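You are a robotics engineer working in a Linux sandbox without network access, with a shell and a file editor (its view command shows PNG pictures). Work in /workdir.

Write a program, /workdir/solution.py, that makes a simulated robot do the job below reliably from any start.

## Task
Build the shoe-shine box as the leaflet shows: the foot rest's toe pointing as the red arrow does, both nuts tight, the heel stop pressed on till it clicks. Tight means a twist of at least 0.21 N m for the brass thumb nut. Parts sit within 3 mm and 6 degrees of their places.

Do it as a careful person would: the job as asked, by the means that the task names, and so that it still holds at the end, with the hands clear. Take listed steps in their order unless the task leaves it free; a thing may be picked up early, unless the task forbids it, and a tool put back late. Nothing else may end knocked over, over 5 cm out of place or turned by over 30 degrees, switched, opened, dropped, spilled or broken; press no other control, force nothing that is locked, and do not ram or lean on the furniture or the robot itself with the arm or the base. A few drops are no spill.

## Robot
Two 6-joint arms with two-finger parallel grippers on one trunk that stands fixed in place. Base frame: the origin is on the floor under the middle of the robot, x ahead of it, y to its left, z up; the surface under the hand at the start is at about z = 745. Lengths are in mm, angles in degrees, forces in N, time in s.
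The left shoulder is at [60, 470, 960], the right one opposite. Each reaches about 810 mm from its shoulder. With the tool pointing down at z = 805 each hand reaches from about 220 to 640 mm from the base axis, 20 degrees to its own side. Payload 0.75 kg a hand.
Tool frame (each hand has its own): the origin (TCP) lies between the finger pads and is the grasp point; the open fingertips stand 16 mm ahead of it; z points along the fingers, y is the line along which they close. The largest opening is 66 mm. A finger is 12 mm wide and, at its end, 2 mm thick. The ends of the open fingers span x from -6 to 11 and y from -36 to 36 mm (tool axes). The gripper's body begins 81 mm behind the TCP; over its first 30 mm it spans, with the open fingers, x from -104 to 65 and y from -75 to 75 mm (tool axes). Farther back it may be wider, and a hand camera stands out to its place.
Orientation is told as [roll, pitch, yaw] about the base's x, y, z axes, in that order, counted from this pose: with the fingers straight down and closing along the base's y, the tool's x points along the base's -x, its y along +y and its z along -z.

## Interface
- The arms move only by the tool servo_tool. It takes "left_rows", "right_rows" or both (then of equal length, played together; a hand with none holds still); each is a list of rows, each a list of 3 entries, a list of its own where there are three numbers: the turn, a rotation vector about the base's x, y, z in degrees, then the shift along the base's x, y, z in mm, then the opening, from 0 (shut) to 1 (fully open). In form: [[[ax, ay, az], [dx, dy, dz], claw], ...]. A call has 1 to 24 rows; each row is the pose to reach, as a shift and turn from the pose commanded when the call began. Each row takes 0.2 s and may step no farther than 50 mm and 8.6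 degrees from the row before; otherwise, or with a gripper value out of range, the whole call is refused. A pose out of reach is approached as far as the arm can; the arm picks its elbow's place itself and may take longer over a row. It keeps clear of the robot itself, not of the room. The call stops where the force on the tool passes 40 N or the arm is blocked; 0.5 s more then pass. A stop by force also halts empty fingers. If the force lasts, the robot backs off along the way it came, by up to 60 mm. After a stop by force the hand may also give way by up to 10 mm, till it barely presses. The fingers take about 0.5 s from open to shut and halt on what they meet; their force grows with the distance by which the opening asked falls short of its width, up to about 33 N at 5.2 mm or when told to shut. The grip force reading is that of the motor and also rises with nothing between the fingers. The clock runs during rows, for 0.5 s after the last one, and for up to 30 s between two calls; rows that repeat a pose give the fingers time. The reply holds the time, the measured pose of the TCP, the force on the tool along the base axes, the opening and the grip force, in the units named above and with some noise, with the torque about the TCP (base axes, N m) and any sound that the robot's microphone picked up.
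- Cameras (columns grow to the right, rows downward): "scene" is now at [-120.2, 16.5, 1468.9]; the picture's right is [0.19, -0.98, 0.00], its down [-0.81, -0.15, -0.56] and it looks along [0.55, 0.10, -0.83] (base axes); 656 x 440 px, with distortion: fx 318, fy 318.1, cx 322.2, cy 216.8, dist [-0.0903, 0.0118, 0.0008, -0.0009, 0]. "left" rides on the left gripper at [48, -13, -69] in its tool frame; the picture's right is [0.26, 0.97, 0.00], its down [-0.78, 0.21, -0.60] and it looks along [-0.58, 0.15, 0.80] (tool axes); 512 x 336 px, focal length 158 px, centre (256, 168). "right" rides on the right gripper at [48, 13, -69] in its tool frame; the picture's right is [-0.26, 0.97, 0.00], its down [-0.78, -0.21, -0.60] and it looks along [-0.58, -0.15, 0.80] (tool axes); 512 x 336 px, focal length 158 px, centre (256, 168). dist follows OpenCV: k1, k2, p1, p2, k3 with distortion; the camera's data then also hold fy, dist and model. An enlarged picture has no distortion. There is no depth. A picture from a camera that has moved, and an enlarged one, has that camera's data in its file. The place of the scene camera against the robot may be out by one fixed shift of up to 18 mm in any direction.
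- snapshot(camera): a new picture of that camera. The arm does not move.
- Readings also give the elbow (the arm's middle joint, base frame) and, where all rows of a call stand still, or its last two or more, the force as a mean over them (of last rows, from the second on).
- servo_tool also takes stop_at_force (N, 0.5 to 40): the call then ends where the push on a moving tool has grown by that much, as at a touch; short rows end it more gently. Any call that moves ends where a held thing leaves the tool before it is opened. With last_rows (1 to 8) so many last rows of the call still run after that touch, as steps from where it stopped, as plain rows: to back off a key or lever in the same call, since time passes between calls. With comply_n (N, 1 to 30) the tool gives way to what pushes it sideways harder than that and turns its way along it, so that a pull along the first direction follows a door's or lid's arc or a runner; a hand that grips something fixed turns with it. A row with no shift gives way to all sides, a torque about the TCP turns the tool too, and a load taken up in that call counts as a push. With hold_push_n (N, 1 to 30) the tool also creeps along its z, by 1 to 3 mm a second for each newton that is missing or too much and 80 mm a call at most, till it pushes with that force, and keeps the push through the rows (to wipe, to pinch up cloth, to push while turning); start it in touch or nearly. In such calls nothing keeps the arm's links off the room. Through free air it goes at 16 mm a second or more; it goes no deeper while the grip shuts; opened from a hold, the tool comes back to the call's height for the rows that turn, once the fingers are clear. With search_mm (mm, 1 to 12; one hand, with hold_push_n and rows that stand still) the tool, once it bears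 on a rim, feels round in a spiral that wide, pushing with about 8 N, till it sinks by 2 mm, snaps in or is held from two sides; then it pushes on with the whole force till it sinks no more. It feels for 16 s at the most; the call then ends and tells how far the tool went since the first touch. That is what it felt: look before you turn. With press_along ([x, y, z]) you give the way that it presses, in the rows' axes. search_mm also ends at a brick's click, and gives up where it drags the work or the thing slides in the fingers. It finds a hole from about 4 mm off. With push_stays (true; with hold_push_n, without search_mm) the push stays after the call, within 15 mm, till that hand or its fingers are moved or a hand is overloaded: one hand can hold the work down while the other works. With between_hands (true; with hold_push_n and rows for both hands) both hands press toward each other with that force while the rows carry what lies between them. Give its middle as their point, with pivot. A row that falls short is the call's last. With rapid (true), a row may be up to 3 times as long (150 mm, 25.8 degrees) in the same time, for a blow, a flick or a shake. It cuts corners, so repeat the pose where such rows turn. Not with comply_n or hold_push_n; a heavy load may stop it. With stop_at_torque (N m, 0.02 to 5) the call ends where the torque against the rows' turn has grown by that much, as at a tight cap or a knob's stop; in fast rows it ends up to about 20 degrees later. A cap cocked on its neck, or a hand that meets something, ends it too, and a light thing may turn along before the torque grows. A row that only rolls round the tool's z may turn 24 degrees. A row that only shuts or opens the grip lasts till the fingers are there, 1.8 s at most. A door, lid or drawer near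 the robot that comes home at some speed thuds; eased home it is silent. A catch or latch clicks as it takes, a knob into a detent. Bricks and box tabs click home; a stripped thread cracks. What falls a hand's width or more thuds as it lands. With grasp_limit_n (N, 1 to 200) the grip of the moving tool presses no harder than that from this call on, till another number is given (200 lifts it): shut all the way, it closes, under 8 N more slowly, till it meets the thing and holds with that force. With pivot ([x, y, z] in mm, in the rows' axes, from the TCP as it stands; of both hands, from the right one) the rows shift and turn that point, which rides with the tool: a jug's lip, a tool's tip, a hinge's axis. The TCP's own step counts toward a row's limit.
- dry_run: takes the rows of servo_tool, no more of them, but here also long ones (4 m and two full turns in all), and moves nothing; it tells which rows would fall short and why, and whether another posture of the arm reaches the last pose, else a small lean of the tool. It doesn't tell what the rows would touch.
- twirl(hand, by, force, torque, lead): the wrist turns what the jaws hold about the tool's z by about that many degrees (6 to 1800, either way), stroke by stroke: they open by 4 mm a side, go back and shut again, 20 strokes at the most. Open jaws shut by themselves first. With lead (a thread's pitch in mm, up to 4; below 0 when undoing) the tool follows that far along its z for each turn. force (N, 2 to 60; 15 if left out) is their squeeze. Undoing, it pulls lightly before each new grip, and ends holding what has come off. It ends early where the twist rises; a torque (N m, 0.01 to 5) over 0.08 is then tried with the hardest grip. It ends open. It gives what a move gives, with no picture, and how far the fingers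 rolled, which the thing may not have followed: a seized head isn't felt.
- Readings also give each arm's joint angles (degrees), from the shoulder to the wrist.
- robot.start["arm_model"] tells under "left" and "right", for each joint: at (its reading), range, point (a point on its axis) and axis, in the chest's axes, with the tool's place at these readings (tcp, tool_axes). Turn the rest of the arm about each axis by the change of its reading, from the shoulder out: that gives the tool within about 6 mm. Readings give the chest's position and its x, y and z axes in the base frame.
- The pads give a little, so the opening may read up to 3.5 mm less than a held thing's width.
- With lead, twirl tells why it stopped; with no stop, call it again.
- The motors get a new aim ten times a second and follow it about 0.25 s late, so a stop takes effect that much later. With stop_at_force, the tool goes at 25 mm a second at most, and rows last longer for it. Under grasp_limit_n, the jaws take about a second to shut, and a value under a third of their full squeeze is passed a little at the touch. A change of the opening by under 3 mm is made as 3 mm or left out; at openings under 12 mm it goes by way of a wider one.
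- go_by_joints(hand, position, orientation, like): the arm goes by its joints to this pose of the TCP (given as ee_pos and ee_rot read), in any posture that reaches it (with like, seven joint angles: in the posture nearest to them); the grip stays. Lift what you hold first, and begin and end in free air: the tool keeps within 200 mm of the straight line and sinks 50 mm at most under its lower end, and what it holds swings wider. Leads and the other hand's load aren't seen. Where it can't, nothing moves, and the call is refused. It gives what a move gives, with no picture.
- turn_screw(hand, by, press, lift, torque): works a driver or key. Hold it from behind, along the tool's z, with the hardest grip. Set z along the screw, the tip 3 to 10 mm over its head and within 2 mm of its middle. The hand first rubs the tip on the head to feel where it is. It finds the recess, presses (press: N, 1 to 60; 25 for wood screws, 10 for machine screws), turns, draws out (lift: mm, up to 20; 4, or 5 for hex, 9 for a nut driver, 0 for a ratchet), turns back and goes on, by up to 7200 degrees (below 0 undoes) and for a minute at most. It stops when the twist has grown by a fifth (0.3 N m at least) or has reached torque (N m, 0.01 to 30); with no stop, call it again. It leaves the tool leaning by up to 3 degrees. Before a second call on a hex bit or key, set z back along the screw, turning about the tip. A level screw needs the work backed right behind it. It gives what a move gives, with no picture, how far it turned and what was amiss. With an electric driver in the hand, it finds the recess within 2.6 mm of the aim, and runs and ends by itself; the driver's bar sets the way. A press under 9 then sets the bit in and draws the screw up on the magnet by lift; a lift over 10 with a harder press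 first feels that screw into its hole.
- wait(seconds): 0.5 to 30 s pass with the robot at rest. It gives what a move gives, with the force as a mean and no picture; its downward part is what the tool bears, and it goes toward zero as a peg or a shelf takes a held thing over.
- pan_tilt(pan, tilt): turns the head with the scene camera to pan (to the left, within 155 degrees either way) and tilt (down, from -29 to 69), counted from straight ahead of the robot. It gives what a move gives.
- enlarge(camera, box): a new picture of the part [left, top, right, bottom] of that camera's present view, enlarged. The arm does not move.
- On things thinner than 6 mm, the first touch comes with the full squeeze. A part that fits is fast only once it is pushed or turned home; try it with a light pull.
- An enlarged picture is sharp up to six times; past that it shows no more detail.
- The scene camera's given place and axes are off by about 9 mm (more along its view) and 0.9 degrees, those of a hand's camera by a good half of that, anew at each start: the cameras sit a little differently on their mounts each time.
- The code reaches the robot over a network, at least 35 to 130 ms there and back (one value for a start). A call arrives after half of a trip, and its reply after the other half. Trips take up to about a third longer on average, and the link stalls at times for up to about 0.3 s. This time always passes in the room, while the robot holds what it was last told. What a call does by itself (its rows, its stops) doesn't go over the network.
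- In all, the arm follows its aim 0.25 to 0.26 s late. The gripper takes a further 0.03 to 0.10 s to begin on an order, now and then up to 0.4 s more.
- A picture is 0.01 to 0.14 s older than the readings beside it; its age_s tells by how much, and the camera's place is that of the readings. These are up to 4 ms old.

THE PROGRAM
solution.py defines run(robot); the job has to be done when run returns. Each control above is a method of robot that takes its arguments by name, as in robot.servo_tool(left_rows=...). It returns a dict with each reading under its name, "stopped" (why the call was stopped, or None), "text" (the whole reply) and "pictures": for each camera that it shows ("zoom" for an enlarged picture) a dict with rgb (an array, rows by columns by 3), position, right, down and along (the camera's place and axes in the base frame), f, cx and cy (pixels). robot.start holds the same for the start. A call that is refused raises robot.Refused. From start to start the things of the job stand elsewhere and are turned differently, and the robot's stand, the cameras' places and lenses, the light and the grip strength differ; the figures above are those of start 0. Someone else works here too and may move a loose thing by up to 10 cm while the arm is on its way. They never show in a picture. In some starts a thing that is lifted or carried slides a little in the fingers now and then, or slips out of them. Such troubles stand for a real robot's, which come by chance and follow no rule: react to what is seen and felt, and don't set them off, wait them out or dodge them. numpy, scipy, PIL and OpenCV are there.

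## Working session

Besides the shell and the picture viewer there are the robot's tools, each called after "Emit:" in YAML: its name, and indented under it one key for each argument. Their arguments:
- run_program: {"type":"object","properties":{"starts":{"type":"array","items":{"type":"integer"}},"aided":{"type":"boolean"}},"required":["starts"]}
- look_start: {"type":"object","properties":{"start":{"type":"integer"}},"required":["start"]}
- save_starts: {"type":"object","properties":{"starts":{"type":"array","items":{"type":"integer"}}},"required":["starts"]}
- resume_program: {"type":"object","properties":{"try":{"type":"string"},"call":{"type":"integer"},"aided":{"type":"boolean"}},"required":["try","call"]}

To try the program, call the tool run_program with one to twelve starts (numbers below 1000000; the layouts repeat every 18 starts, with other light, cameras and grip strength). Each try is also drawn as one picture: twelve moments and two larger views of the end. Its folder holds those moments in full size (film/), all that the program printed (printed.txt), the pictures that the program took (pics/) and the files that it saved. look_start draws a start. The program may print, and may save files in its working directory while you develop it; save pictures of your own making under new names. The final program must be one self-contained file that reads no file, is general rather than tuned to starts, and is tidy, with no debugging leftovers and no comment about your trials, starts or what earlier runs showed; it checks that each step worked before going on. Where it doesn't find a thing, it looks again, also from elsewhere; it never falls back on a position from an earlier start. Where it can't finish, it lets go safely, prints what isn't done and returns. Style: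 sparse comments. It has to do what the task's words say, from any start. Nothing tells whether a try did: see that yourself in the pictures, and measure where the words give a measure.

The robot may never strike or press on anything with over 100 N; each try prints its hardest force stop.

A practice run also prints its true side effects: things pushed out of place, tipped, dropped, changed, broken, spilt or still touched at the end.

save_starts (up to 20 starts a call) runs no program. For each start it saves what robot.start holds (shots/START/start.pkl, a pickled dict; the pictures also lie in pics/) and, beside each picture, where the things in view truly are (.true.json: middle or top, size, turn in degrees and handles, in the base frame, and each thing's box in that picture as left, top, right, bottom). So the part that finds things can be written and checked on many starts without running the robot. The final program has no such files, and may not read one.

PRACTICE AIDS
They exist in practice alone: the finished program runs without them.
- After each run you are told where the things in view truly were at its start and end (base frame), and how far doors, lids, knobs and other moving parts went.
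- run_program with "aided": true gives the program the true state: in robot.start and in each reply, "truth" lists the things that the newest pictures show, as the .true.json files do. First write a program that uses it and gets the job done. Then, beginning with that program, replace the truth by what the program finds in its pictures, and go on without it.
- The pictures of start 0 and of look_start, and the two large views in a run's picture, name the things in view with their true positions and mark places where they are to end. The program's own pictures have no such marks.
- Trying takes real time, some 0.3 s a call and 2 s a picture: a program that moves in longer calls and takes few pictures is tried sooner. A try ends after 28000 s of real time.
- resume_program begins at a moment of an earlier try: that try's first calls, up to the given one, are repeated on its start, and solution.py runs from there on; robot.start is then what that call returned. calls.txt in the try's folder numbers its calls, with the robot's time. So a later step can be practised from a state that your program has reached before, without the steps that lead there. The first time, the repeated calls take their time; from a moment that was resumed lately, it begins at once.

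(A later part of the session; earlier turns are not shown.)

View /workdir/v/a.png

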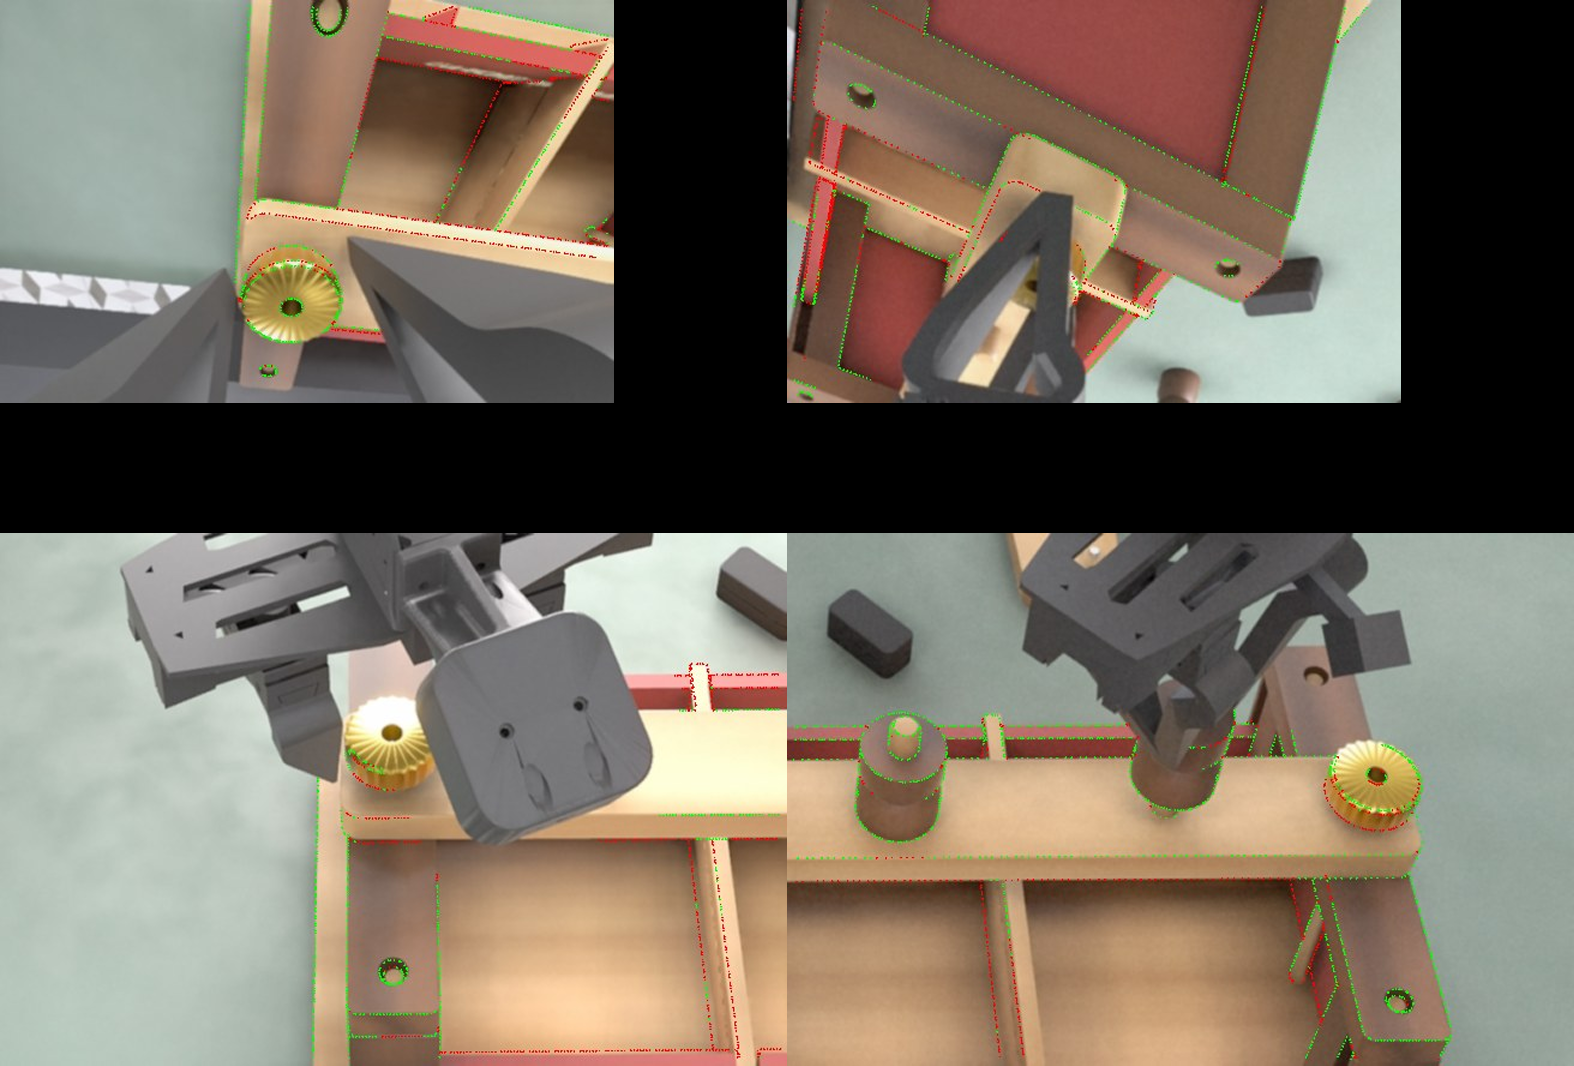

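```bash
cd /workdir; awk '$1>=626 && $1<=668' runs/027_start134/log.txt | grep -v "park\|mv miss" | grep -v "fit#.*| \(pill\|nut\|heel\|rack\|foot\|floo\)\[" | cut -c1-200; echo ---; grep -B8 "post is not" runs/027_start109/log.txt | cut -c1-200; echo ---;  grep -v "fit#" runs/027_start119/log.txt | grep -B14 -A3 "left the tool" | cut -c1-200
```

```text
 626   verify R rail(299.5 4.3 851.9 y90.5 t0.3) rail (112.0 0.0 105.0 y0.0 t0.0) t1181 c354
 629    fit#356 floo:0.58/216 divi:0.21/246 side:0.18/197 side:0.39/77 end :0.47/44 rail:0.52/75 post:0.25/49 post:0.42/140 post:0.50/186 | T[3.8 -2.3 -1.1 -0.1 0.0 0.0]
 629    fit#357 floo:0.87/104 divi:0.16/265 side:0.43/193 side:0.22/228 post:0.54/73 | T[-0.2 -5.8 -2.4 -0.6 -0.2 0.3]
 629    fit#358 floo:0.62/559 divi:0.21/598 side:0.23/628 side:0.30/406 end :0.57/87 rail:0.49/133 rail:0.67/727 post:0.42/113 post:0.31/104 post:0.39/177 post:0.51/182 | T[1.2 3.0 0.9 0.1 0.4 0.4] ra
 629      PLACED rail [-0.2 -1.4 0.7 0.1 0.8 -0.0] 0.67
 629    fit#359 rail:0.67/728 | rail[0.0 0.0 -0.0 0.0 0.0 0.0]
 629    fit#360 rail:0.63/730 | rail[-0.1 -0.9 0.5 0.1 0.1 -0.0]
 629  CK
 629  approach R bridge(657.4 -114.7 744.8 y0.7 t0.0) g(-21.8 0.0 20.6 y0.0 t36.0) t1181 c361
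 630   inspect R bridge(657.4 -114.7 744.8 y0.7 t0.0) t1192 c361
 631    fit#361 brid:0.37/216 | brid[0.3 -1.5 -0.5 0.0 -0.0 -0.0]
 631    fit#362 brid:0.37/215 | T[-0.1 0.0 -0.3 -0.0 -0.1 -0.0] brid[0.2 -0.0 -0.0 0.0 0.0 0.0]
 632    lose bridge(657.4 -114.7 744.8 y0.7 t0.0) t1192 c363
 632  PRINT Setback: the bridge is not where it was
 632  recover t1192 c363
 632   resurvey t1192 c363
 642    search t1209 c373
 645  CK
 645  approach R bridge(670.6 -114.7 744.8 y0.7 t0.0) g(-21.8 0.0 20.6 y0.0 t36.0) t1227 c379
 646   inspect R bridge(670.6 -114.7 744.8 y0.7 t0.0) t1236 c379
 647    fit#371 brid:0.33/189 | brid[2.4 -1.4 -0.2 0.0 -0.0 -0.1]
 647    fit#372 brid:0.32/190 | T[0.1 0.0 -0.2 0.0 0.1 -0.0] brid[0.9 -0.0 -0.0 0.0 -0.0 0.0]
 648    lose bridge(670.6 -114.7 744.8 y0.7 t0.0) t1236 c381
 648  PRINT Setback: the bridge is not where it was
 648  recover t1236 c381
 648   resurvey t1236 c381
 656    search t1246 c391
 659  CK
 659  approach R bridge(670.0 -115.1 744.8 y0.7 t0.0) g(-21.8 0.0 20.6 y0.0 t36.0) t1263 c397
 660   inspect R bridge(670.0 -115.1 744.8 y0.7 t0.0) t1272 c397
 661    fit#380 brid:0.40/191 | brid[-0.2 -0.9 -0.4 0.0 -0.0 -0.0]
 661    fit#381 brid:0.41/187 | T[-0.4 0.0 -0.3 0.0 -0.1 -0.0] brid[-0.4 -0.0 -0.1 0.0 0.0 0.0]
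 661    -> True
 661   -> True
 661  pick R bridge(669.4 -116.1 744.4 y0.7 t0.0) g(-21.8 0.0 20.6 y0.0 t36.0) t1272 c398
 667   fit#382 brid:0.34/194 | brid[0.1 -0.3 1.8 0.1 -0.6 -0.2]
 667   fit#383 brid:0.33/198 | brid[-9.8 -0.2 1.0 -0.2 -0.0 -0.3]
 667   fit#384 brid:0.33/211 | brid[-16.3 -0.2 1.3 0.4 -0.2 -0.3]
 667  put R (525.0 -100.0 745.0 y75.0 t0.0) t1280 c398
---
 106    fit#75 heel:0.89/69 | heel[-0.2 0.2 0.0 -0.0 0.0 -0.5]
 106    search t217 c67
 110  CK
 110  bring_floor L t234 c73
 110   approach L post(655.5 288.3 757.9 y-128.5 t75.7) g(-12.5 -0.0 76.1 y180.0 t80.0) t234 c82
 111    inspect L post(655.5 288.3 757.9 y-128.5 t75.7) t249 c82
 112     fit#76 post:0.47/276 | T[0.0 -0.2 0.1 0.0 0.0 -0.0] post[-0.6 0.6 -0.1 0.4 -0.1 -4.8]
 113     lose post(655.5 288.3 757.9 y-128.5 t75.7) t249 c87
 113  PRINT Setback: the post is not where it was
---
 616      mv miss [0.37 0.73 4.13] [0.59 0.06 0.12] F [-0.2 -1.5  5.2] w 27.2
 619      off [0.5 -0.4 0.7 0.1 -0.3 0.1]
 619   let_go R floor(298.4 -111.2 745.0 y-89.7 t0.0) t1095 c316
 622   verify R rail(298.3 1.3 850.5 y90.4 t0.5) rail (-112.0 0.0 105.0 y180.0 t0.0) t1104 c316
 625      PLACED rail [0.4 -0.3 0.5 0.2 0.4 -0.0] 0.66
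 625  CK
 625  approach R bridge(560.8 -216.4 745.0 y179.3 t0.0) g(-4.0 -0.0 20.5 y0.0 t0.0) t1104 c322
 626   inspect R bridge(560.8 -216.4 745.0 y179.3 t0.0) t1115 c322
 627    -> True
 627   -> True
 627  pick R bridge(560.2 -216.4 744.4 y179.6 t0.0) g(-4.0 -0.0 20.5 y0.0 t0.0) t1115 c323
 629     mv miss [0.9  0.67 3.  ] [ 0.25 -0.41  0.15] F [-2.3 -0.7  1.4] w 53.2
 630     mv miss [-1.12  0.17 -0.01] [0.09 0.22 0.08] F [-5.2 -2.6  1.6] w 53.2
 634  insert R bridge (0.0 0.0 119.0 y0.0 t0.0) t1123 c323
 635   STOPPED servo_tool stopped in row 7 (right hand): the held thing left the tool; the commanded pose is now the measured one
 635  PRINT Setback: stopped in row 7 (right hand): the held thing left the tool; the commanded pose is now the measured one
 635  recover t1126 c323
 636   trace_slip R t1127 c323
 636    let_go R t1127 c323
```

```bash
cd /workdir; ls; wc -l src/*.py; cat mk.sh; ls runs | tail -20
```

```text
L.py
log.txt
m.py
mk.sh
pics
runs
shots
solution.py
src
start0
t1.py
t10.py
t11.py
t12.py
t13.py
t14.py
t15.py
t16.py
t17.py
t18.py
t19.py
t2.py
t20.py
t21.py
t22.py
t23.py
t24.py
t25.py
t26.py
t27.py
t28.py
t29.py
t3.py
t30.py
t31.py
t32.py
t33.py
t34.py
t35.py
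t36.py
t37.py
t38.py
t39.py
t4.py
t40.py
t41.py
t42.py
t43.py
t44.py
t45.py
t46.py
t47.py
t5.py
t6.py
t7.py
t8.py
t9.py
v
x
   199 src/a_geom.py
    76 src/b_parts.py
   207 src/c_vision.py
   209 src/d_find.py
   347 src/e_arm.py
   310 src/f_plan.py
   275 src/g_sight.py
   431 src/h_work.py
   155 src/i_job.py
  2209 total
#!/bin/bash
# mk.sh [checkpoint [experiment file]]
cd /workdir; { cat src/*.py; if [ -n "$1" ]; then echo "RESUME='$1'"; else echo RESUME=None; fi; cat x/tail.py; [ -n "$2" ] && cat $2; } > solution.py; python3 -c "import solution"
017_start4
018_start0
018_start14
018_start4
018_start5
018_start8
019_start14
020_start0
020_start4
020_start5
020_start8
021_start0
022_start0
023_start0
024_start0
025_start0
027_start109
027_start119
027_start121
027_start134
```

```bash
cd /workdir; cat src/a_geom.py src/b_parts.py src/c_vision.py
```

```text
"""Builds the shoe-shine box. Lengths are in mm, angles in radians."""
import functools
import itertools
from collections import Counter, namedtuple
from contextlib import suppress

import cv2
import numpy as np
from numpy.linalg import inv, norm
from scipy.linalg import block_diag
from scipy.optimize import least_squares
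from scipy.spatial import ConvexHull, cKDTree
from scipy.spatial.transform import Rotation

cv2.setNumThreads(1)
DEG = np.pi / 180
TABLE_Z = 745.0
UP = np.array([0.0, 0.0, 1.0])
DOWN = np.diag([-1.0, 1.0, -1.0])


# ---------------------------------------------------------------- geometry

def rot_x(a):
    c, s = np.cos(a), np.sin(a)
    return np.array([[1, 0, 0], [0, c, -s], [0, s, c]])


def rot_y(a):
    c, s = np.cos(a), np.sin(a)
    return np.array([[c, 0, s], [0, 1, 0], [-s, 0, c]])


def rot_z(a):
    c, s = np.cos(a), np.sin(a)
    return np.array([[c, -s, 0], [s, c, 0], [0, 0, 1]])


def pose(p=(0, 0, 0), R=None):
    M = np.eye(4)
    M[:3, 3] = p
    if R is not None:
        M[:3, :3] = R
    return M


def flat(x, y, z=0.0, yaw=0.0):
    return pose((x, y, z), rot_z(yaw))


def raised(M, dz):
    return pose((0, 0, dz)) @ M


def apply(M, points):
    return np.asarray(points) @ M[:3, :3].T + M[:3, 3]


def rotvec(R):
    return Rotation.from_matrix(R).as_rotvec()


def rotmat(v):
    return cv2.Rodrigues(np.array(v, float))[0]


def twist(v):
    return pose(v[:3], rotmat(v[3:]))


def untwist(M):
    return np.r_[M[:3, 3], rotvec(M[:3, :3])]


def blend(A, B, s):
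    return pose(A[:3, 3] + s * (B[:3, 3] - A[:3, 3]), rotmat(s * rotvec(B[:3, :3] @ A[:3, :3].T)) @ A[:3, :3])


def yaw_of(M):
    return np.arctan2(M[1, 0] - M[0, 1], M[0, 0] + M[1, 1])


def acos(c):
    return np.arccos(min(max(c, -1.0), 1.0))


def wrap(a, period=2 * np.pi):
    return (a + period / 2) % period - period / 2


def unit(v):
    return v / (norm(v, axis=-1, keepdims=True) + 1e-12)


def spread(shift, turn):
    """Six standard deviations from mm and degrees."""
    return np.r_[np.broadcast_to(shift, 3), np.broadcast_to(turn, 3) * DEG]


class Frame:
    def __init__(self, local, parent=None, model=None, kind=None):
        self.local, self.parent, self.kind = local, parent, kind
        self.model = MODELS[kind] if kind else model

    @property
    def world(self):
        return self.local if self.parent is None else self.parent.world @ self.local

    def chain(self):
        return [self] + (self.parent.chain() if self.parent else [])

    def attach(self, parent):
        world = self.world
        self.parent, self.local = parent, world if parent is None else inv(parent.world) @ world


class Model:
    """A union of convex solids, each given as (corner points, material)."""

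    def __init__(self, *solids, step=1.0):
        planes, owner, edges, self.faces = [], [], [], []
        for k, (points, _) in enumerate(solids):
            hull = ConvexHull(points)
            _, first, face = np.unique(hull.equations.round(4) + 0.0, axis=0, return_index=True, return_inverse=True)
            face = face.ravel()
            for i, j in zip(*np.nonzero(face[:, None] < face[hull.neighbors])):
                a, b = points[np.delete(hull.simplices[i], j)]
                n = int(np.ceil(norm(b - a) / step))
                sides = hull.equations[[i, hull.neighbors[i, j]], :3].ravel()
                edges.append(np.c_[a + np.outer(np.arange(n) + 0.5, (b - a) / n), np.tile(np.r_[(b - a) / n, sides], (n, 1))])
            planes.append(hull.equations[first])
            owner += [k] * len(first)
        self.planes, self.owner = np.vstack(planes), np.array(owner)
        self.first = np.searchsorted(self.owner, np.arange(len(solids)))
        self.material = np.array([m for _, m in solids])
        self.points, self.steps, self.side_a, self.side_b = np.split(np.vstack(edges), 4, axis=1)
        self.smooth = (self.side_a * self.side_b).sum(1) > np.cos(24 * DEG)
        self.solids = [p for p, _ in solids]
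        self.corners = np.vstack(self.solids)
        self.low, self.high = self.corners.min(0), self.corners.max(0)
        self.centre = (self.low + self.high) / 2
        self.radius = norm(self.corners - self.centre, axis=1).max()
        cloud = np.vstack([self.corners, self.points])
        self.cloud = cloud[np.unique((cloud // 5).astype(int), axis=0, return_index=True)[1]]
        self.body = self.solids[0] if self.radius > 160 else self.corners[ConvexHull(self.corners).vertices]

    def cast(self, origin, rays):
        """Distance along each ray to the first hit, and the plane that is hit."""
        slope = rays @ self.planes[:, :3].T
        slope[slope == 0] = 1e-12
        t = -(self.planes[:, :3] @ origin + self.planes[:, 3]) / slope
        inward = np.where(slope < 0, t, -np.inf)
        enter = np.maximum.reduceat(inward, self.first, axis=1)
        leave = np.minimum.reduceat(np.where(slope > 0, t, np.inf), self.first, axis=1)
        enter[(enter > leave) | (enter < 0)] = np.inf
        solid = enter.argmin(1)
        return enter.min(1), np.where(self.owner == solid[:, None], inward, -np.inf).argmax(1)

    def distance(self, points):
        """A lower bound on the distance of each point; negative inside."""
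        d = points @ self.planes[:, :3].T + self.planes[:, 3]
        return np.maximum.reduceat(d, self.first, axis=-1).min(-1)


def gap(a, A, b, B, enough=30.0):
    """Distance between two models at poses A and B, where it is under `enough`."""
    M, least = inv(A) @ B, enough
    if norm(apply(M, b.centre) - a.centre) < a.radius + b.radius + enough:
        for solid, other in ((a, b), (b, a)):
            p = apply(M, other.cloud)
            p = p[((p > solid.low - enough) & (p < solid.high + enough)).all(1)]
            least = min(least, solid.distance(p).min()) if len(p) else least
            M = inv(M)
    return least


def slab(outline, z0, z1, material):
    return np.array([(x, y, z) for x, y in outline for z in (z0, z1)], float), material


def box(x, y, z, material):
    """Each of x, y, z is a (low, high) pair or a width about zero."""
    spans = [(-s / 2, s / 2) if np.isscalar(s) else s for s in (x, y, z)]
    return np.array(list(itertools.product(*spans)), float), material


def lathe(x, y, profile, material, sides=24):
    a = np.arange(sides) * 2 * np.pi / sides
    return np.vstack([np.c_[x + r * np.cos(a), y + r * np.sin(a), np.full(sides, z)] for r, z in profile]), material


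def disc(x, y, diameter, z, material):
    return lathe(x, y, [(diameter / 2, z - 0.1), (diameter / 2, z + 0.02)], material)


def rounded(length, width, radius):
    a = np.linspace(0, np.pi / 2, 6)
    return [(sx * (length / 2 - radius + radius * np.cos(t)), sy * (width / 2 - radius + radius * np.sin(t)))
            for sx in (-1, 1) for sy in (-1, 1) for t in a]


# ---------------------------------------------------------------- the kit (origin: middle of the underside)

CLOTH, PINE, WALNUT, RED, BRASS, BLACK, STEEL, HOLE, BIRCH, PAPER, FINGER, ROBOT = range(12)
SIGNS = (-1, 1)
CORNERS = ((1, 1), (-1, 1), (-1, -1), (1, -1))
SOLE = [(-94.5, 11), (-93.6, 15), (-91.5, 18.4), (-88.5, 20.4), (-84.5, 21.5), (38, 29.2), (45, 29.1), (52, 28),
        (89.5, 18.2), (94, 16.4), (97.2, 13.1), (99, 9.4), (99.5, 5.4)]


def peg(x, y, diameter, z0, z1):
    r = diameter / 2
    return lathe(x, y, [(r, z0), (r, z1 - 2.2), (r - 1, z1)], PINE)


def board(length, height, material, bevels=1):
    """A 6 mm board that is bevelled along its lower edge, or along both."""
    profile = [(1.6, 0), (3, 3.4)] + ([(3, height - 3.4), (1.6, height)] if bevels == 2 else [(3, height)])
    return np.array([(a * length / 2, b * y, z) for a, b in CORNERS for y, z in profile]), material


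MODELS = {
    "floor": Model(slab(rounded(280, 190, 8), 3, 21, PINE), box(200, 120, (0, 3), HOLE),
                   slab([(40.7, -94.9), (40.7, -77.5), (60, -86.2)], 20.9, 21.02, STEEL),
                   *[box((112 * a - 8.2, 112 * a + 8.2), (66 * b - 8.2, 66 * b + 8.2), (20.9, 21.02), HOLE) for a, b in CORNERS],
                   *[lathe(112 * a, 0, [(2.9, 21), (2.9, 141.8), (2.1, 143)], STEEL, 16) for a in SIGNS]),
    "post": Model(box(15.6, 15.6, (0, 14), WALNUT), box((-14, 3.9), (-14, 3.9), (14, 98), WALNUT),
                  box((-7, 14), (-7, 14), (14, 98), WALNUT), box((11.1, 14), (-14, -7), (14, 98), WALNUT),
                  box((-14, -7), (11.1, 14), (14, 98), WALNUT), peg(0, 0, 8, 98, 110)),
    "side wall": Model(board(209, 37, RED), box((-104.5, -3.6), 6, (37, 55), RED), box((3.6, 104.5), 6, (37, 55), RED)),
    "end wall": Model(board(117, 83, RED, 2)),
    "divider": Model(board(139.6, 37, PINE), box(163, 6, (37, 55), PINE)),
    "rail": Model(slab(rounded(28, 160, 3.5), 0, 14, WALNUT), disc(0, 0, 6.7, 14, HOLE),
                  *[disc(0, 66 * a, 8.5, 14, HOLE) for a in SIGNS]),
    "bridge": Model(slab(rounded(256, 40, 6.5), 0, 14, PINE), *[disc(112 * a, 0, 6.9, 14, HOLE) for a in SIGNS],
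                    *[peg(45 * a, 0, 10, 14, 25) for a in SIGNS]),
    "nut": Model(lathe(0, 0, [(9.5, 0), (9.5, 6)], BRASS), lathe(0, 0, [(14.7, 6), (14.7, 15), (13.7, 16)], BRASS),
                 disc(0, 0, 6.4, 16, HOLE)),
    "pillar": Model(lathe(0, 0, [(14, 0), (14, 11), (11, 16.6)], WALNUT), lathe(0, 0, [(11, 16.6), (14, 22), (14, 34)], WALNUT),
                    peg(0, 0, 10, 34, 45)),
    "foot rest": Model(slab(SOLE + [(x, -y) for x, y in SOLE], 0, 13, PINE), *[disc(45 * a, 0, 10.5, 13, HOLE) for a in SIGNS],
                       *[lathe(-77, 10 * a, [(2.5, 13), (2.5, 22)], STEEL, 16) for a in SIGNS],
                       *[box((x - 3, x + 3), 33.4, (12.9, 13.02), STEEL) for x in (-22.3, -10.3, 1.7, 13.7, 25.7, 61.7, 73.7)]),
    "heel stop": Model(slab(rounded(17.8, 37.6, 4.5), 0, 16.5, BLACK)),
    "rack": Model(box((-115, 178), 224, (0, 6), BIRCH), box((127, 178), 224, (6, 21), BIRCH),
                  *[box((x + 8 * a - 4.5, x + 8 * a + 4.5), 90, (6, 20), BIRCH) for x in (-94, -47, 0, 47, 94) for a in SIGNS]),
    "leaflet": Model((np.array([(x, y, z) for x, z in ((0, 0), (140, 252), (150, 0)) for y in (-211, 211)], float), PAPER)),
}
KIT = {"bridge": 1, "foot rest": 1, "rail": 2, "post": 4, "pillar": 2, "nut": 2, "heel stop": 1}
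HALF_TURNS = [flat(0, 0), flat(0, 0, 0, np.pi)]
QUARTER_TURNS = [flat(0, 0, 0, k * np.pi / 2) for k in range(4)]
ROUND = ("nut", "pillar")
RESTS = {"post": [rot_y(a * DEG) for a in (0, 90, 76, 104)], "pillar": [rot_y(0), rot_y(np.pi / 2)]}
RACK_SLOTS = ((-94, "divider"), (-47, "side wall"), (0, "side wall"), (47, "end wall"), (94, "end wall"))

# Per material: mean tone, its scatter, and how the hues go with each other and with brightness.
TONES = np.array([
    (.01, .00, 4.68, .025, .02, .30, .30, .04, .03), (.36, -.27, 4.89, .03, .045, .36, -.42, -.10, .16),
    (.42, -.17, 3.95, .04, .06, .65, -.77, -.11, .16), (1.06, -.05, 3.79, .10, .045, .30, 1.03, -.08, .12),
    (.24, -.61, 4.81, .05, .21, .51, -.29, -.11, .45), (.12, .08, 3.71, .025, .025, .39, .07, .03, .04),
    (.25, -.12, 4.80, .08, .14, .45, -.50, .00, .00), (.44, -.39, 3.60, .15, .25, .60, -.50, .00, .00),
    (.29, -.19, 4.50, .025, .035, .38, -.34, -.07, .05), (.15, .03, 5.10, .022, .03, .25, .00, .00, .00),
    (.13, .05, 3.83, .03, .03, .49, .00, .02, .02), (.13, .05, 3.83, .03, .03, .49, .00, .02, .02)])
TONE_MEAN = TONES[:, :3]
TONE_ROOT = np.array([np.array([[1, -a, a * c - b], [0, 1, -c], [0, 0, 1]]) / t[3:6, None] for t in TONES for a, b, c in [t[6:]]])

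FINGER_TIP = [(-1.45, 0, 16), (8.75, 0, 16), (-1.45, 1, 16), (8.75, 1, 16),
              (-17.25, 4.2, -30), (17.15, 5.1, -30), (-15.25, 21.8, -30), (17.15, 23.8, -30)]
FINGER_BASE = [(x, y, z) for x, z in ((-17, -28), (17.5, -28), (-29, -58), (26, -42), (26, -58)) for y in (5, 27)]


def fingers(width, material):
    solids = [(FINGER_TIP, material), (FINGER_BASE, ROBOT)]
    return Model(*[((np.array(p) + [0, width / 2, 0]) * [1, s, 1], m) for p, m in solids for s in SIGNS],
                 step=1.0 if material == FINGER else 4.0)


# ---------------------------------------------------------------- fitting models to pictures

class View:
    """An undistorted picture, the frame of its camera and what may hide things in it."""

    def __init__(self, picture, frame, cloth=None, blockers=()):
        self.frame, self.cloth, self.blockers = frame, cloth, list(blockers)
        self.f, self.centre = picture["f"], np.array([picture["cx"], picture["cy"]]) - 0.5
        self.rgb = cv2.GaussianBlur(picture["rgb"].astype(np.float32), (0, 0), 0.8)
        self.size = np.array(self.rgb.shape[1::-1])

    def project(self, p):
        return self.centre + self.f * p[..., :2] / np.maximum(p[..., 2:], 1.0)

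    def pixels(self, points):
        return self.project(apply(inv(self.frame.world), points))

    def holds(self, uv, margin=0):
        return ((uv >= margin) & (uv <= self.size - 1 - margin)).all(-1)

    def rays(self, uv):
        return unit(np.c_[(uv - self.centre) / self.f, np.ones(len(uv))]) @ self.frame.world[:3, :3].T

    def colours(self, uv, image=None):
        uv = uv.astype(np.float32)
        return cv2.remap(self.rgb if image is None else image, uv[..., 0], uv[..., 1], cv2.INTER_LINEAR,
                         borderMode=cv2.BORDER_REPLICATE)

    def trace(self, uv, things, blocked=True, subject=None):
        """Distance, material and surface normal of what each pixel shows; the subject wins over what it touches."""
        eye, rays = self.frame.world[:3, 3], self.rays(uv)
        depth = (eye[2] - TABLE_Z + 2) / np.maximum(-rays[:, 2], 1e-3)
        material, normal = np.full(len(uv), CLOTH), np.tile(UP, (len(uv), 1))
        for thing in itertools.chain(things, self.blockers if blocked else ()):
            M, model = thing.world, thing.model
            to_centre = apply(M, model.centre) - eye
            near = np.nonzero(to_centre @ to_centre - np.maximum(rays @ to_centre, 0) ** 2 < model.radius ** 2)[0]
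            if len(near):
                t, plane = model.cast((eye - M[:3, 3]) @ M[:3, :3], rays[near] @ M[:3, :3])
                t += 2.5 * (subject not in (None, thing) and thing.kind is not None)
                hit = t < depth[near]
                near, plane = near[hit], plane[hit]
                depth[near], material[near] = t[hit], model.material[model.owner[plane]]
                normal[near] = model.planes[plane, :3] @ M[:3, :3].T
        return depth, material, normal


def tone(rgb):
    """Two hue coordinates and the brightness, all logarithmic."""
    c = np.log(rgb + 6.0)
    return np.stack([c[..., 0] - c[..., 1], c[..., 2] - c[..., 1], c.mean(-1)], -1)


def cloth_hue(view):
    x, y = np.meshgrid(np.arange(240, 700, 8), np.arange(-440, 560, 8))
    uv = view.pixels(np.c_[x.ravel(), y.ravel(), np.full(x.size, TABLE_Z)])
    t = tone(view.colours(uv[view.holds(uv, 3)][None]))[0]
    t = t[t[:, 2] > 4]
    return np.r_[np.median(t[t[:, 0] < np.percentile(t[:, 0], 10) + 0.08], axis=0)[:2], 0]


def likeness(view, rgb, material):
    """From 0 to 1: how well the colours suit the materials, with hues judged against the table's cloth."""
    if view.cloth is None:
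        return np.ones(rgb.shape[:-1])
    d = (TONE_ROOT[material] @ (tone(rgb) - view.cloth - TONE_MEAN[material])[..., None])[..., 0]
    return 1 / (1 + ((d * d).sum(-1) / 16) ** 2)


def materials(view, rgb):
    """The probability of each material, along a new last axis."""
    t = (tone(rgb) - view.cloth).astype(np.float32)
    odds = np.full(t.shape[:-1] + (len(TONES),), 1e-9, np.float32)
    for m in (CLOTH, PINE, WALNUT, RED, BRASS, BLACK, BIRCH, PAPER):
        d = (t - TONE_MEAN[m].astype(np.float32)) @ TONE_ROOT[m].T.astype(np.float32)
        odds[..., m] = np.linalg.det(TONE_ROOT[m]) ** 0.7 / (1 + (d * d).sum(-1) / 6) ** 4
    return odds / odds.sum(-1, keepdims=True)


class Edges:
    """Points on a thing's visible edges and how much each place along their normals looks like that edge."""

    def __init__(self, view, thing, things, reach, most=350):
        self.view, self.thing, self.reach, self.count = view, thing, reach, 0
        model, M = thing.model, inv(view.frame.world) @ thing.world
        to_eye = inv(M)[:3, 3] - model.points
        front_a, front_b = (to_eye * model.side_a).sum(1) > 0, (to_eye * model.side_b).sum(1) > 0
        i = np.nonzero(np.where(model.smooth, front_a != front_b, front_a | front_b))[0]
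        p = apply(M, model.points[i])
        uv = view.project(p)
        step = view.project(p + model.steps[i] @ M[:3, :3].T) - uv
        length = norm(step, axis=1) * (view.holds(uv, 5) & (p[:, 2] > 20))
        keep = np.diff(np.cumsum(length) // max(3.0, length.sum() / (3 * most)), prepend=0) > 0
        if not keep.any():
            return
        i, p, uv, along = i[keep], p[keep], uv[keep], unit(step[keep])
        across = along[:, ::-1] * [1, -1]
        things = [thing] + [t for t in things if t is not thing]
        depth, material, normal = view.trace(np.vstack([uv, uv - 2.5 * across, uv + 2.5 * across]), things, subject=thing)
        material, normal = material.reshape(3, -1)[1:], normal.reshape(3, -1, 3)[1:]
        keep = (depth[:len(uv)] > norm(p, axis=1) - 0.4) & (material != ROBOT).all(0)
        keep &= (material[0] != material[1]) | ((normal[0] * normal[1]).sum(1) < 0.8)
        keep = np.nonzero(keep)[0]
        keep = keep[::len(keep) // most + 1]
        self.count = len(keep)
        if self.count:
            self.index, self.p, self.uv, self.across = i[keep], p[keep], uv[keep], across[keep]
            self.material, self.normal = material[:, keep], normal[:, keep]
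            self.search(along[keep])

    def search(self, along):
        view, offsets = self.view, np.arange(-self.reach - 3, self.reach + 4)
        grid = self.uv[:, None] + offsets[:, None] * self.across[:, None]
        rgb = sum(view.colours(grid + s * along[:, None]) for s in (-2, 0, 2)) / 3
        slope = norm(rgb[:, 2:] - rgb[:, :-2], axis=2)
        lo, mid, hi = slope[:, 1:-3], slope[:, 2:-2], slope[:, 3:-1]
        before, after = rgb[:, :-6], rgb[:, 6:]
        contrast = norm(after - before, axis=2) / (0.06 * np.minimum(before, after).mean(2) + 7)
        score = ((mid >= lo) & (mid > hi) & view.holds(grid[:, 3:-3], 2)) * contrast ** 3 / (1 + contrast ** 3)
        score *= np.minimum(mid / (0.25 * norm(after - before, axis=2) + 1e-6), 1) ** 2
        for side, rgb in enumerate((before, after)):
            material = self.material[side][:, None]
            floor = np.where(material == CLOTH, 0.3, 0.1)
            score *= floor + (1 - floor) * likeness(view, rgb, material)
        rise = self.normal[1, :, 2] - self.normal[0, :, 2]
        lit = (self.material[0] == self.material[1]) & (abs(rise) > 0.7)
        score[lit[:, None] & ((after - before).sum(2) * rise[:, None] < 0)] *= 0.2
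        best, rows = np.argsort(-score, axis=1)[:, :4], np.arange(self.count)[:, None]
        self.weight = score[rows, best]
        self.offset = best - self.reach + np.clip(0.5 * (hi - lo) / np.maximum(2 * mid - lo - hi, 1e-6), -0.5, 0.5)[rows, best]

    def jacobian(self, frames):
        view, p = self.view, self.p
        camera = view.frame.world
        pull = np.c_[self.across, -(self.across * p[:, :2]).sum(1) / p[:, 2]] * (view.f / p[:, 2:])
        columns = []
        for frame in frames:
            sign = (frame in self.thing.chain()) - (frame in view.frame.chain())
            M = inv(frame.world) @ camera
            force = sign * pull @ M[:3, :3].T
            columns += [force, np.cross(apply(M, p), force)]
        return np.hstack(columns)

    def support(self, within=1.3):
        """Number of points that have their edge where the model puts it."""
        return (self.weight * np.exp(-0.5 * (self.offset / within) ** 2)).max(1).sum() if self.count else 0.0

    def share(self, within=1.3):
        return self.support(within) / max(self.count, 12)


def settle(J, offset, weight, info, pull, x, widths):
    """Robust least squares, narrowing in on the edge candidates."""
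    for width in widths:
        w = weight * np.exp(-0.5 * ((offset - (J @ x)[:, None]) / width) ** 2)
        total = w.sum(1)
        trust = total / (total + 0.1) / max(width, 2.0) ** 2
        H = (J.T * trust) @ J + info
        x = np.linalg.solve(H, J.T @ (trust * (w * offset).sum(1) / (total + 1e-9)) + pull)
    return x, H, np.log1p(w.max(1) / 0.1).sum()


def fit(pairs, free, things=(), reach=None, rounds=(6, 4)):
    """Moves the free frames until the models lie on the pictures' edges.

    pairs: (view, thing); free: frame -> six standard deviations or a covariance, in its own axes.
    Returns the edges of each pair and the covariance of the frames.
    """
    frames = list(free)
    prior = [frame.local for frame in frames]
    cov = block_diag(*[np.diag(s ** 2) if s.ndim == 1 else s for s in free.values()]) + 1e-12 * np.eye(6 * len(frames))
    H = info = inv(cov)
    for k, span in enumerate(((reach,) if reach else ()) + rounds):
        edges = [e for e in (Edges(view, thing, things, span) for view, thing in pairs) if e.count]
        if not edges:
            break
        J = np.vstack([e.jacobian(frames) for e in edges])
        offset, weight = np.vstack([e.offset for e in edges]), np.vstack([e.weight for e in edges])
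        away = np.concatenate([untwist(inv(M) @ frame.local) for M, frame in zip(prior, frames)])
        starts, widths = [np.zeros(len(info))], [2.5, 2, 1.5, 1.2, 1.2]
        if reach and k == 0:
            trials = np.random.default_rng(0).standard_normal((1500, len(info))) @ np.linalg.cholesky(cov).T
            some = slice(None, None, len(J) // 250 + 1)
            width = max(reach / 9, 2.0)
            miss = (offset[some] - (trials @ J[some].T)[..., None]).astype(np.float32) / width
            votes = (weight[some].astype(np.float32) / (1 + miss * miss) ** 2).max(2).sum(1)
            starts += list(trials[np.argsort(-votes)[:7]])
            widths = [width * 1.3, width, width, width * 0.7, 2.5, 2, 2, 1.5]
        results = [settle(J, offset, weight, info, -info @ away, x, widths) for x in starts]
        x, H, _ = max(results, key=lambda r: r[2] - 3 * (r[0] + away) @ info @ (r[0] + away))
        for frame, v in zip(frames, x.reshape(-1, 6)):
            frame.local = frame.local @ twist(v)
    return [Edges(view, thing, things, 4) for view, thing in pairs], inv(H)


def mosaic(tiles, f=1000.0):
    """Joins enlarged pictures from one camera pose."""
    ends = [(np.array([[0, 0], t["rgb"].shape[1::-1]]) - [t["cx"], t["cy"]]) * f / t["f"] for t in tiles]
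    low, high = np.floor(np.min(ends, (0, 1))), np.max(ends, (0, 1))
    rgb = np.zeros((*(high - low).astype(int)[::-1], 3), np.uint8)
    for tile, (corner, _) in sorted(zip(tiles, ends), key=lambda pair: pair[0]["f"]):
        k = f / tile["f"]
        cv2.warpAffine(tile["rgb"], np.c_[k * np.eye(2), corner - low + (k - 1) / 2], rgb.shape[1::-1], rgb,
                       cv2.INTER_LINEAR, cv2.BORDER_TRANSPARENT)
    return dict(tiles[0], rgb=rgb, f=f, cx=-low[0], cy=-low[1])
```

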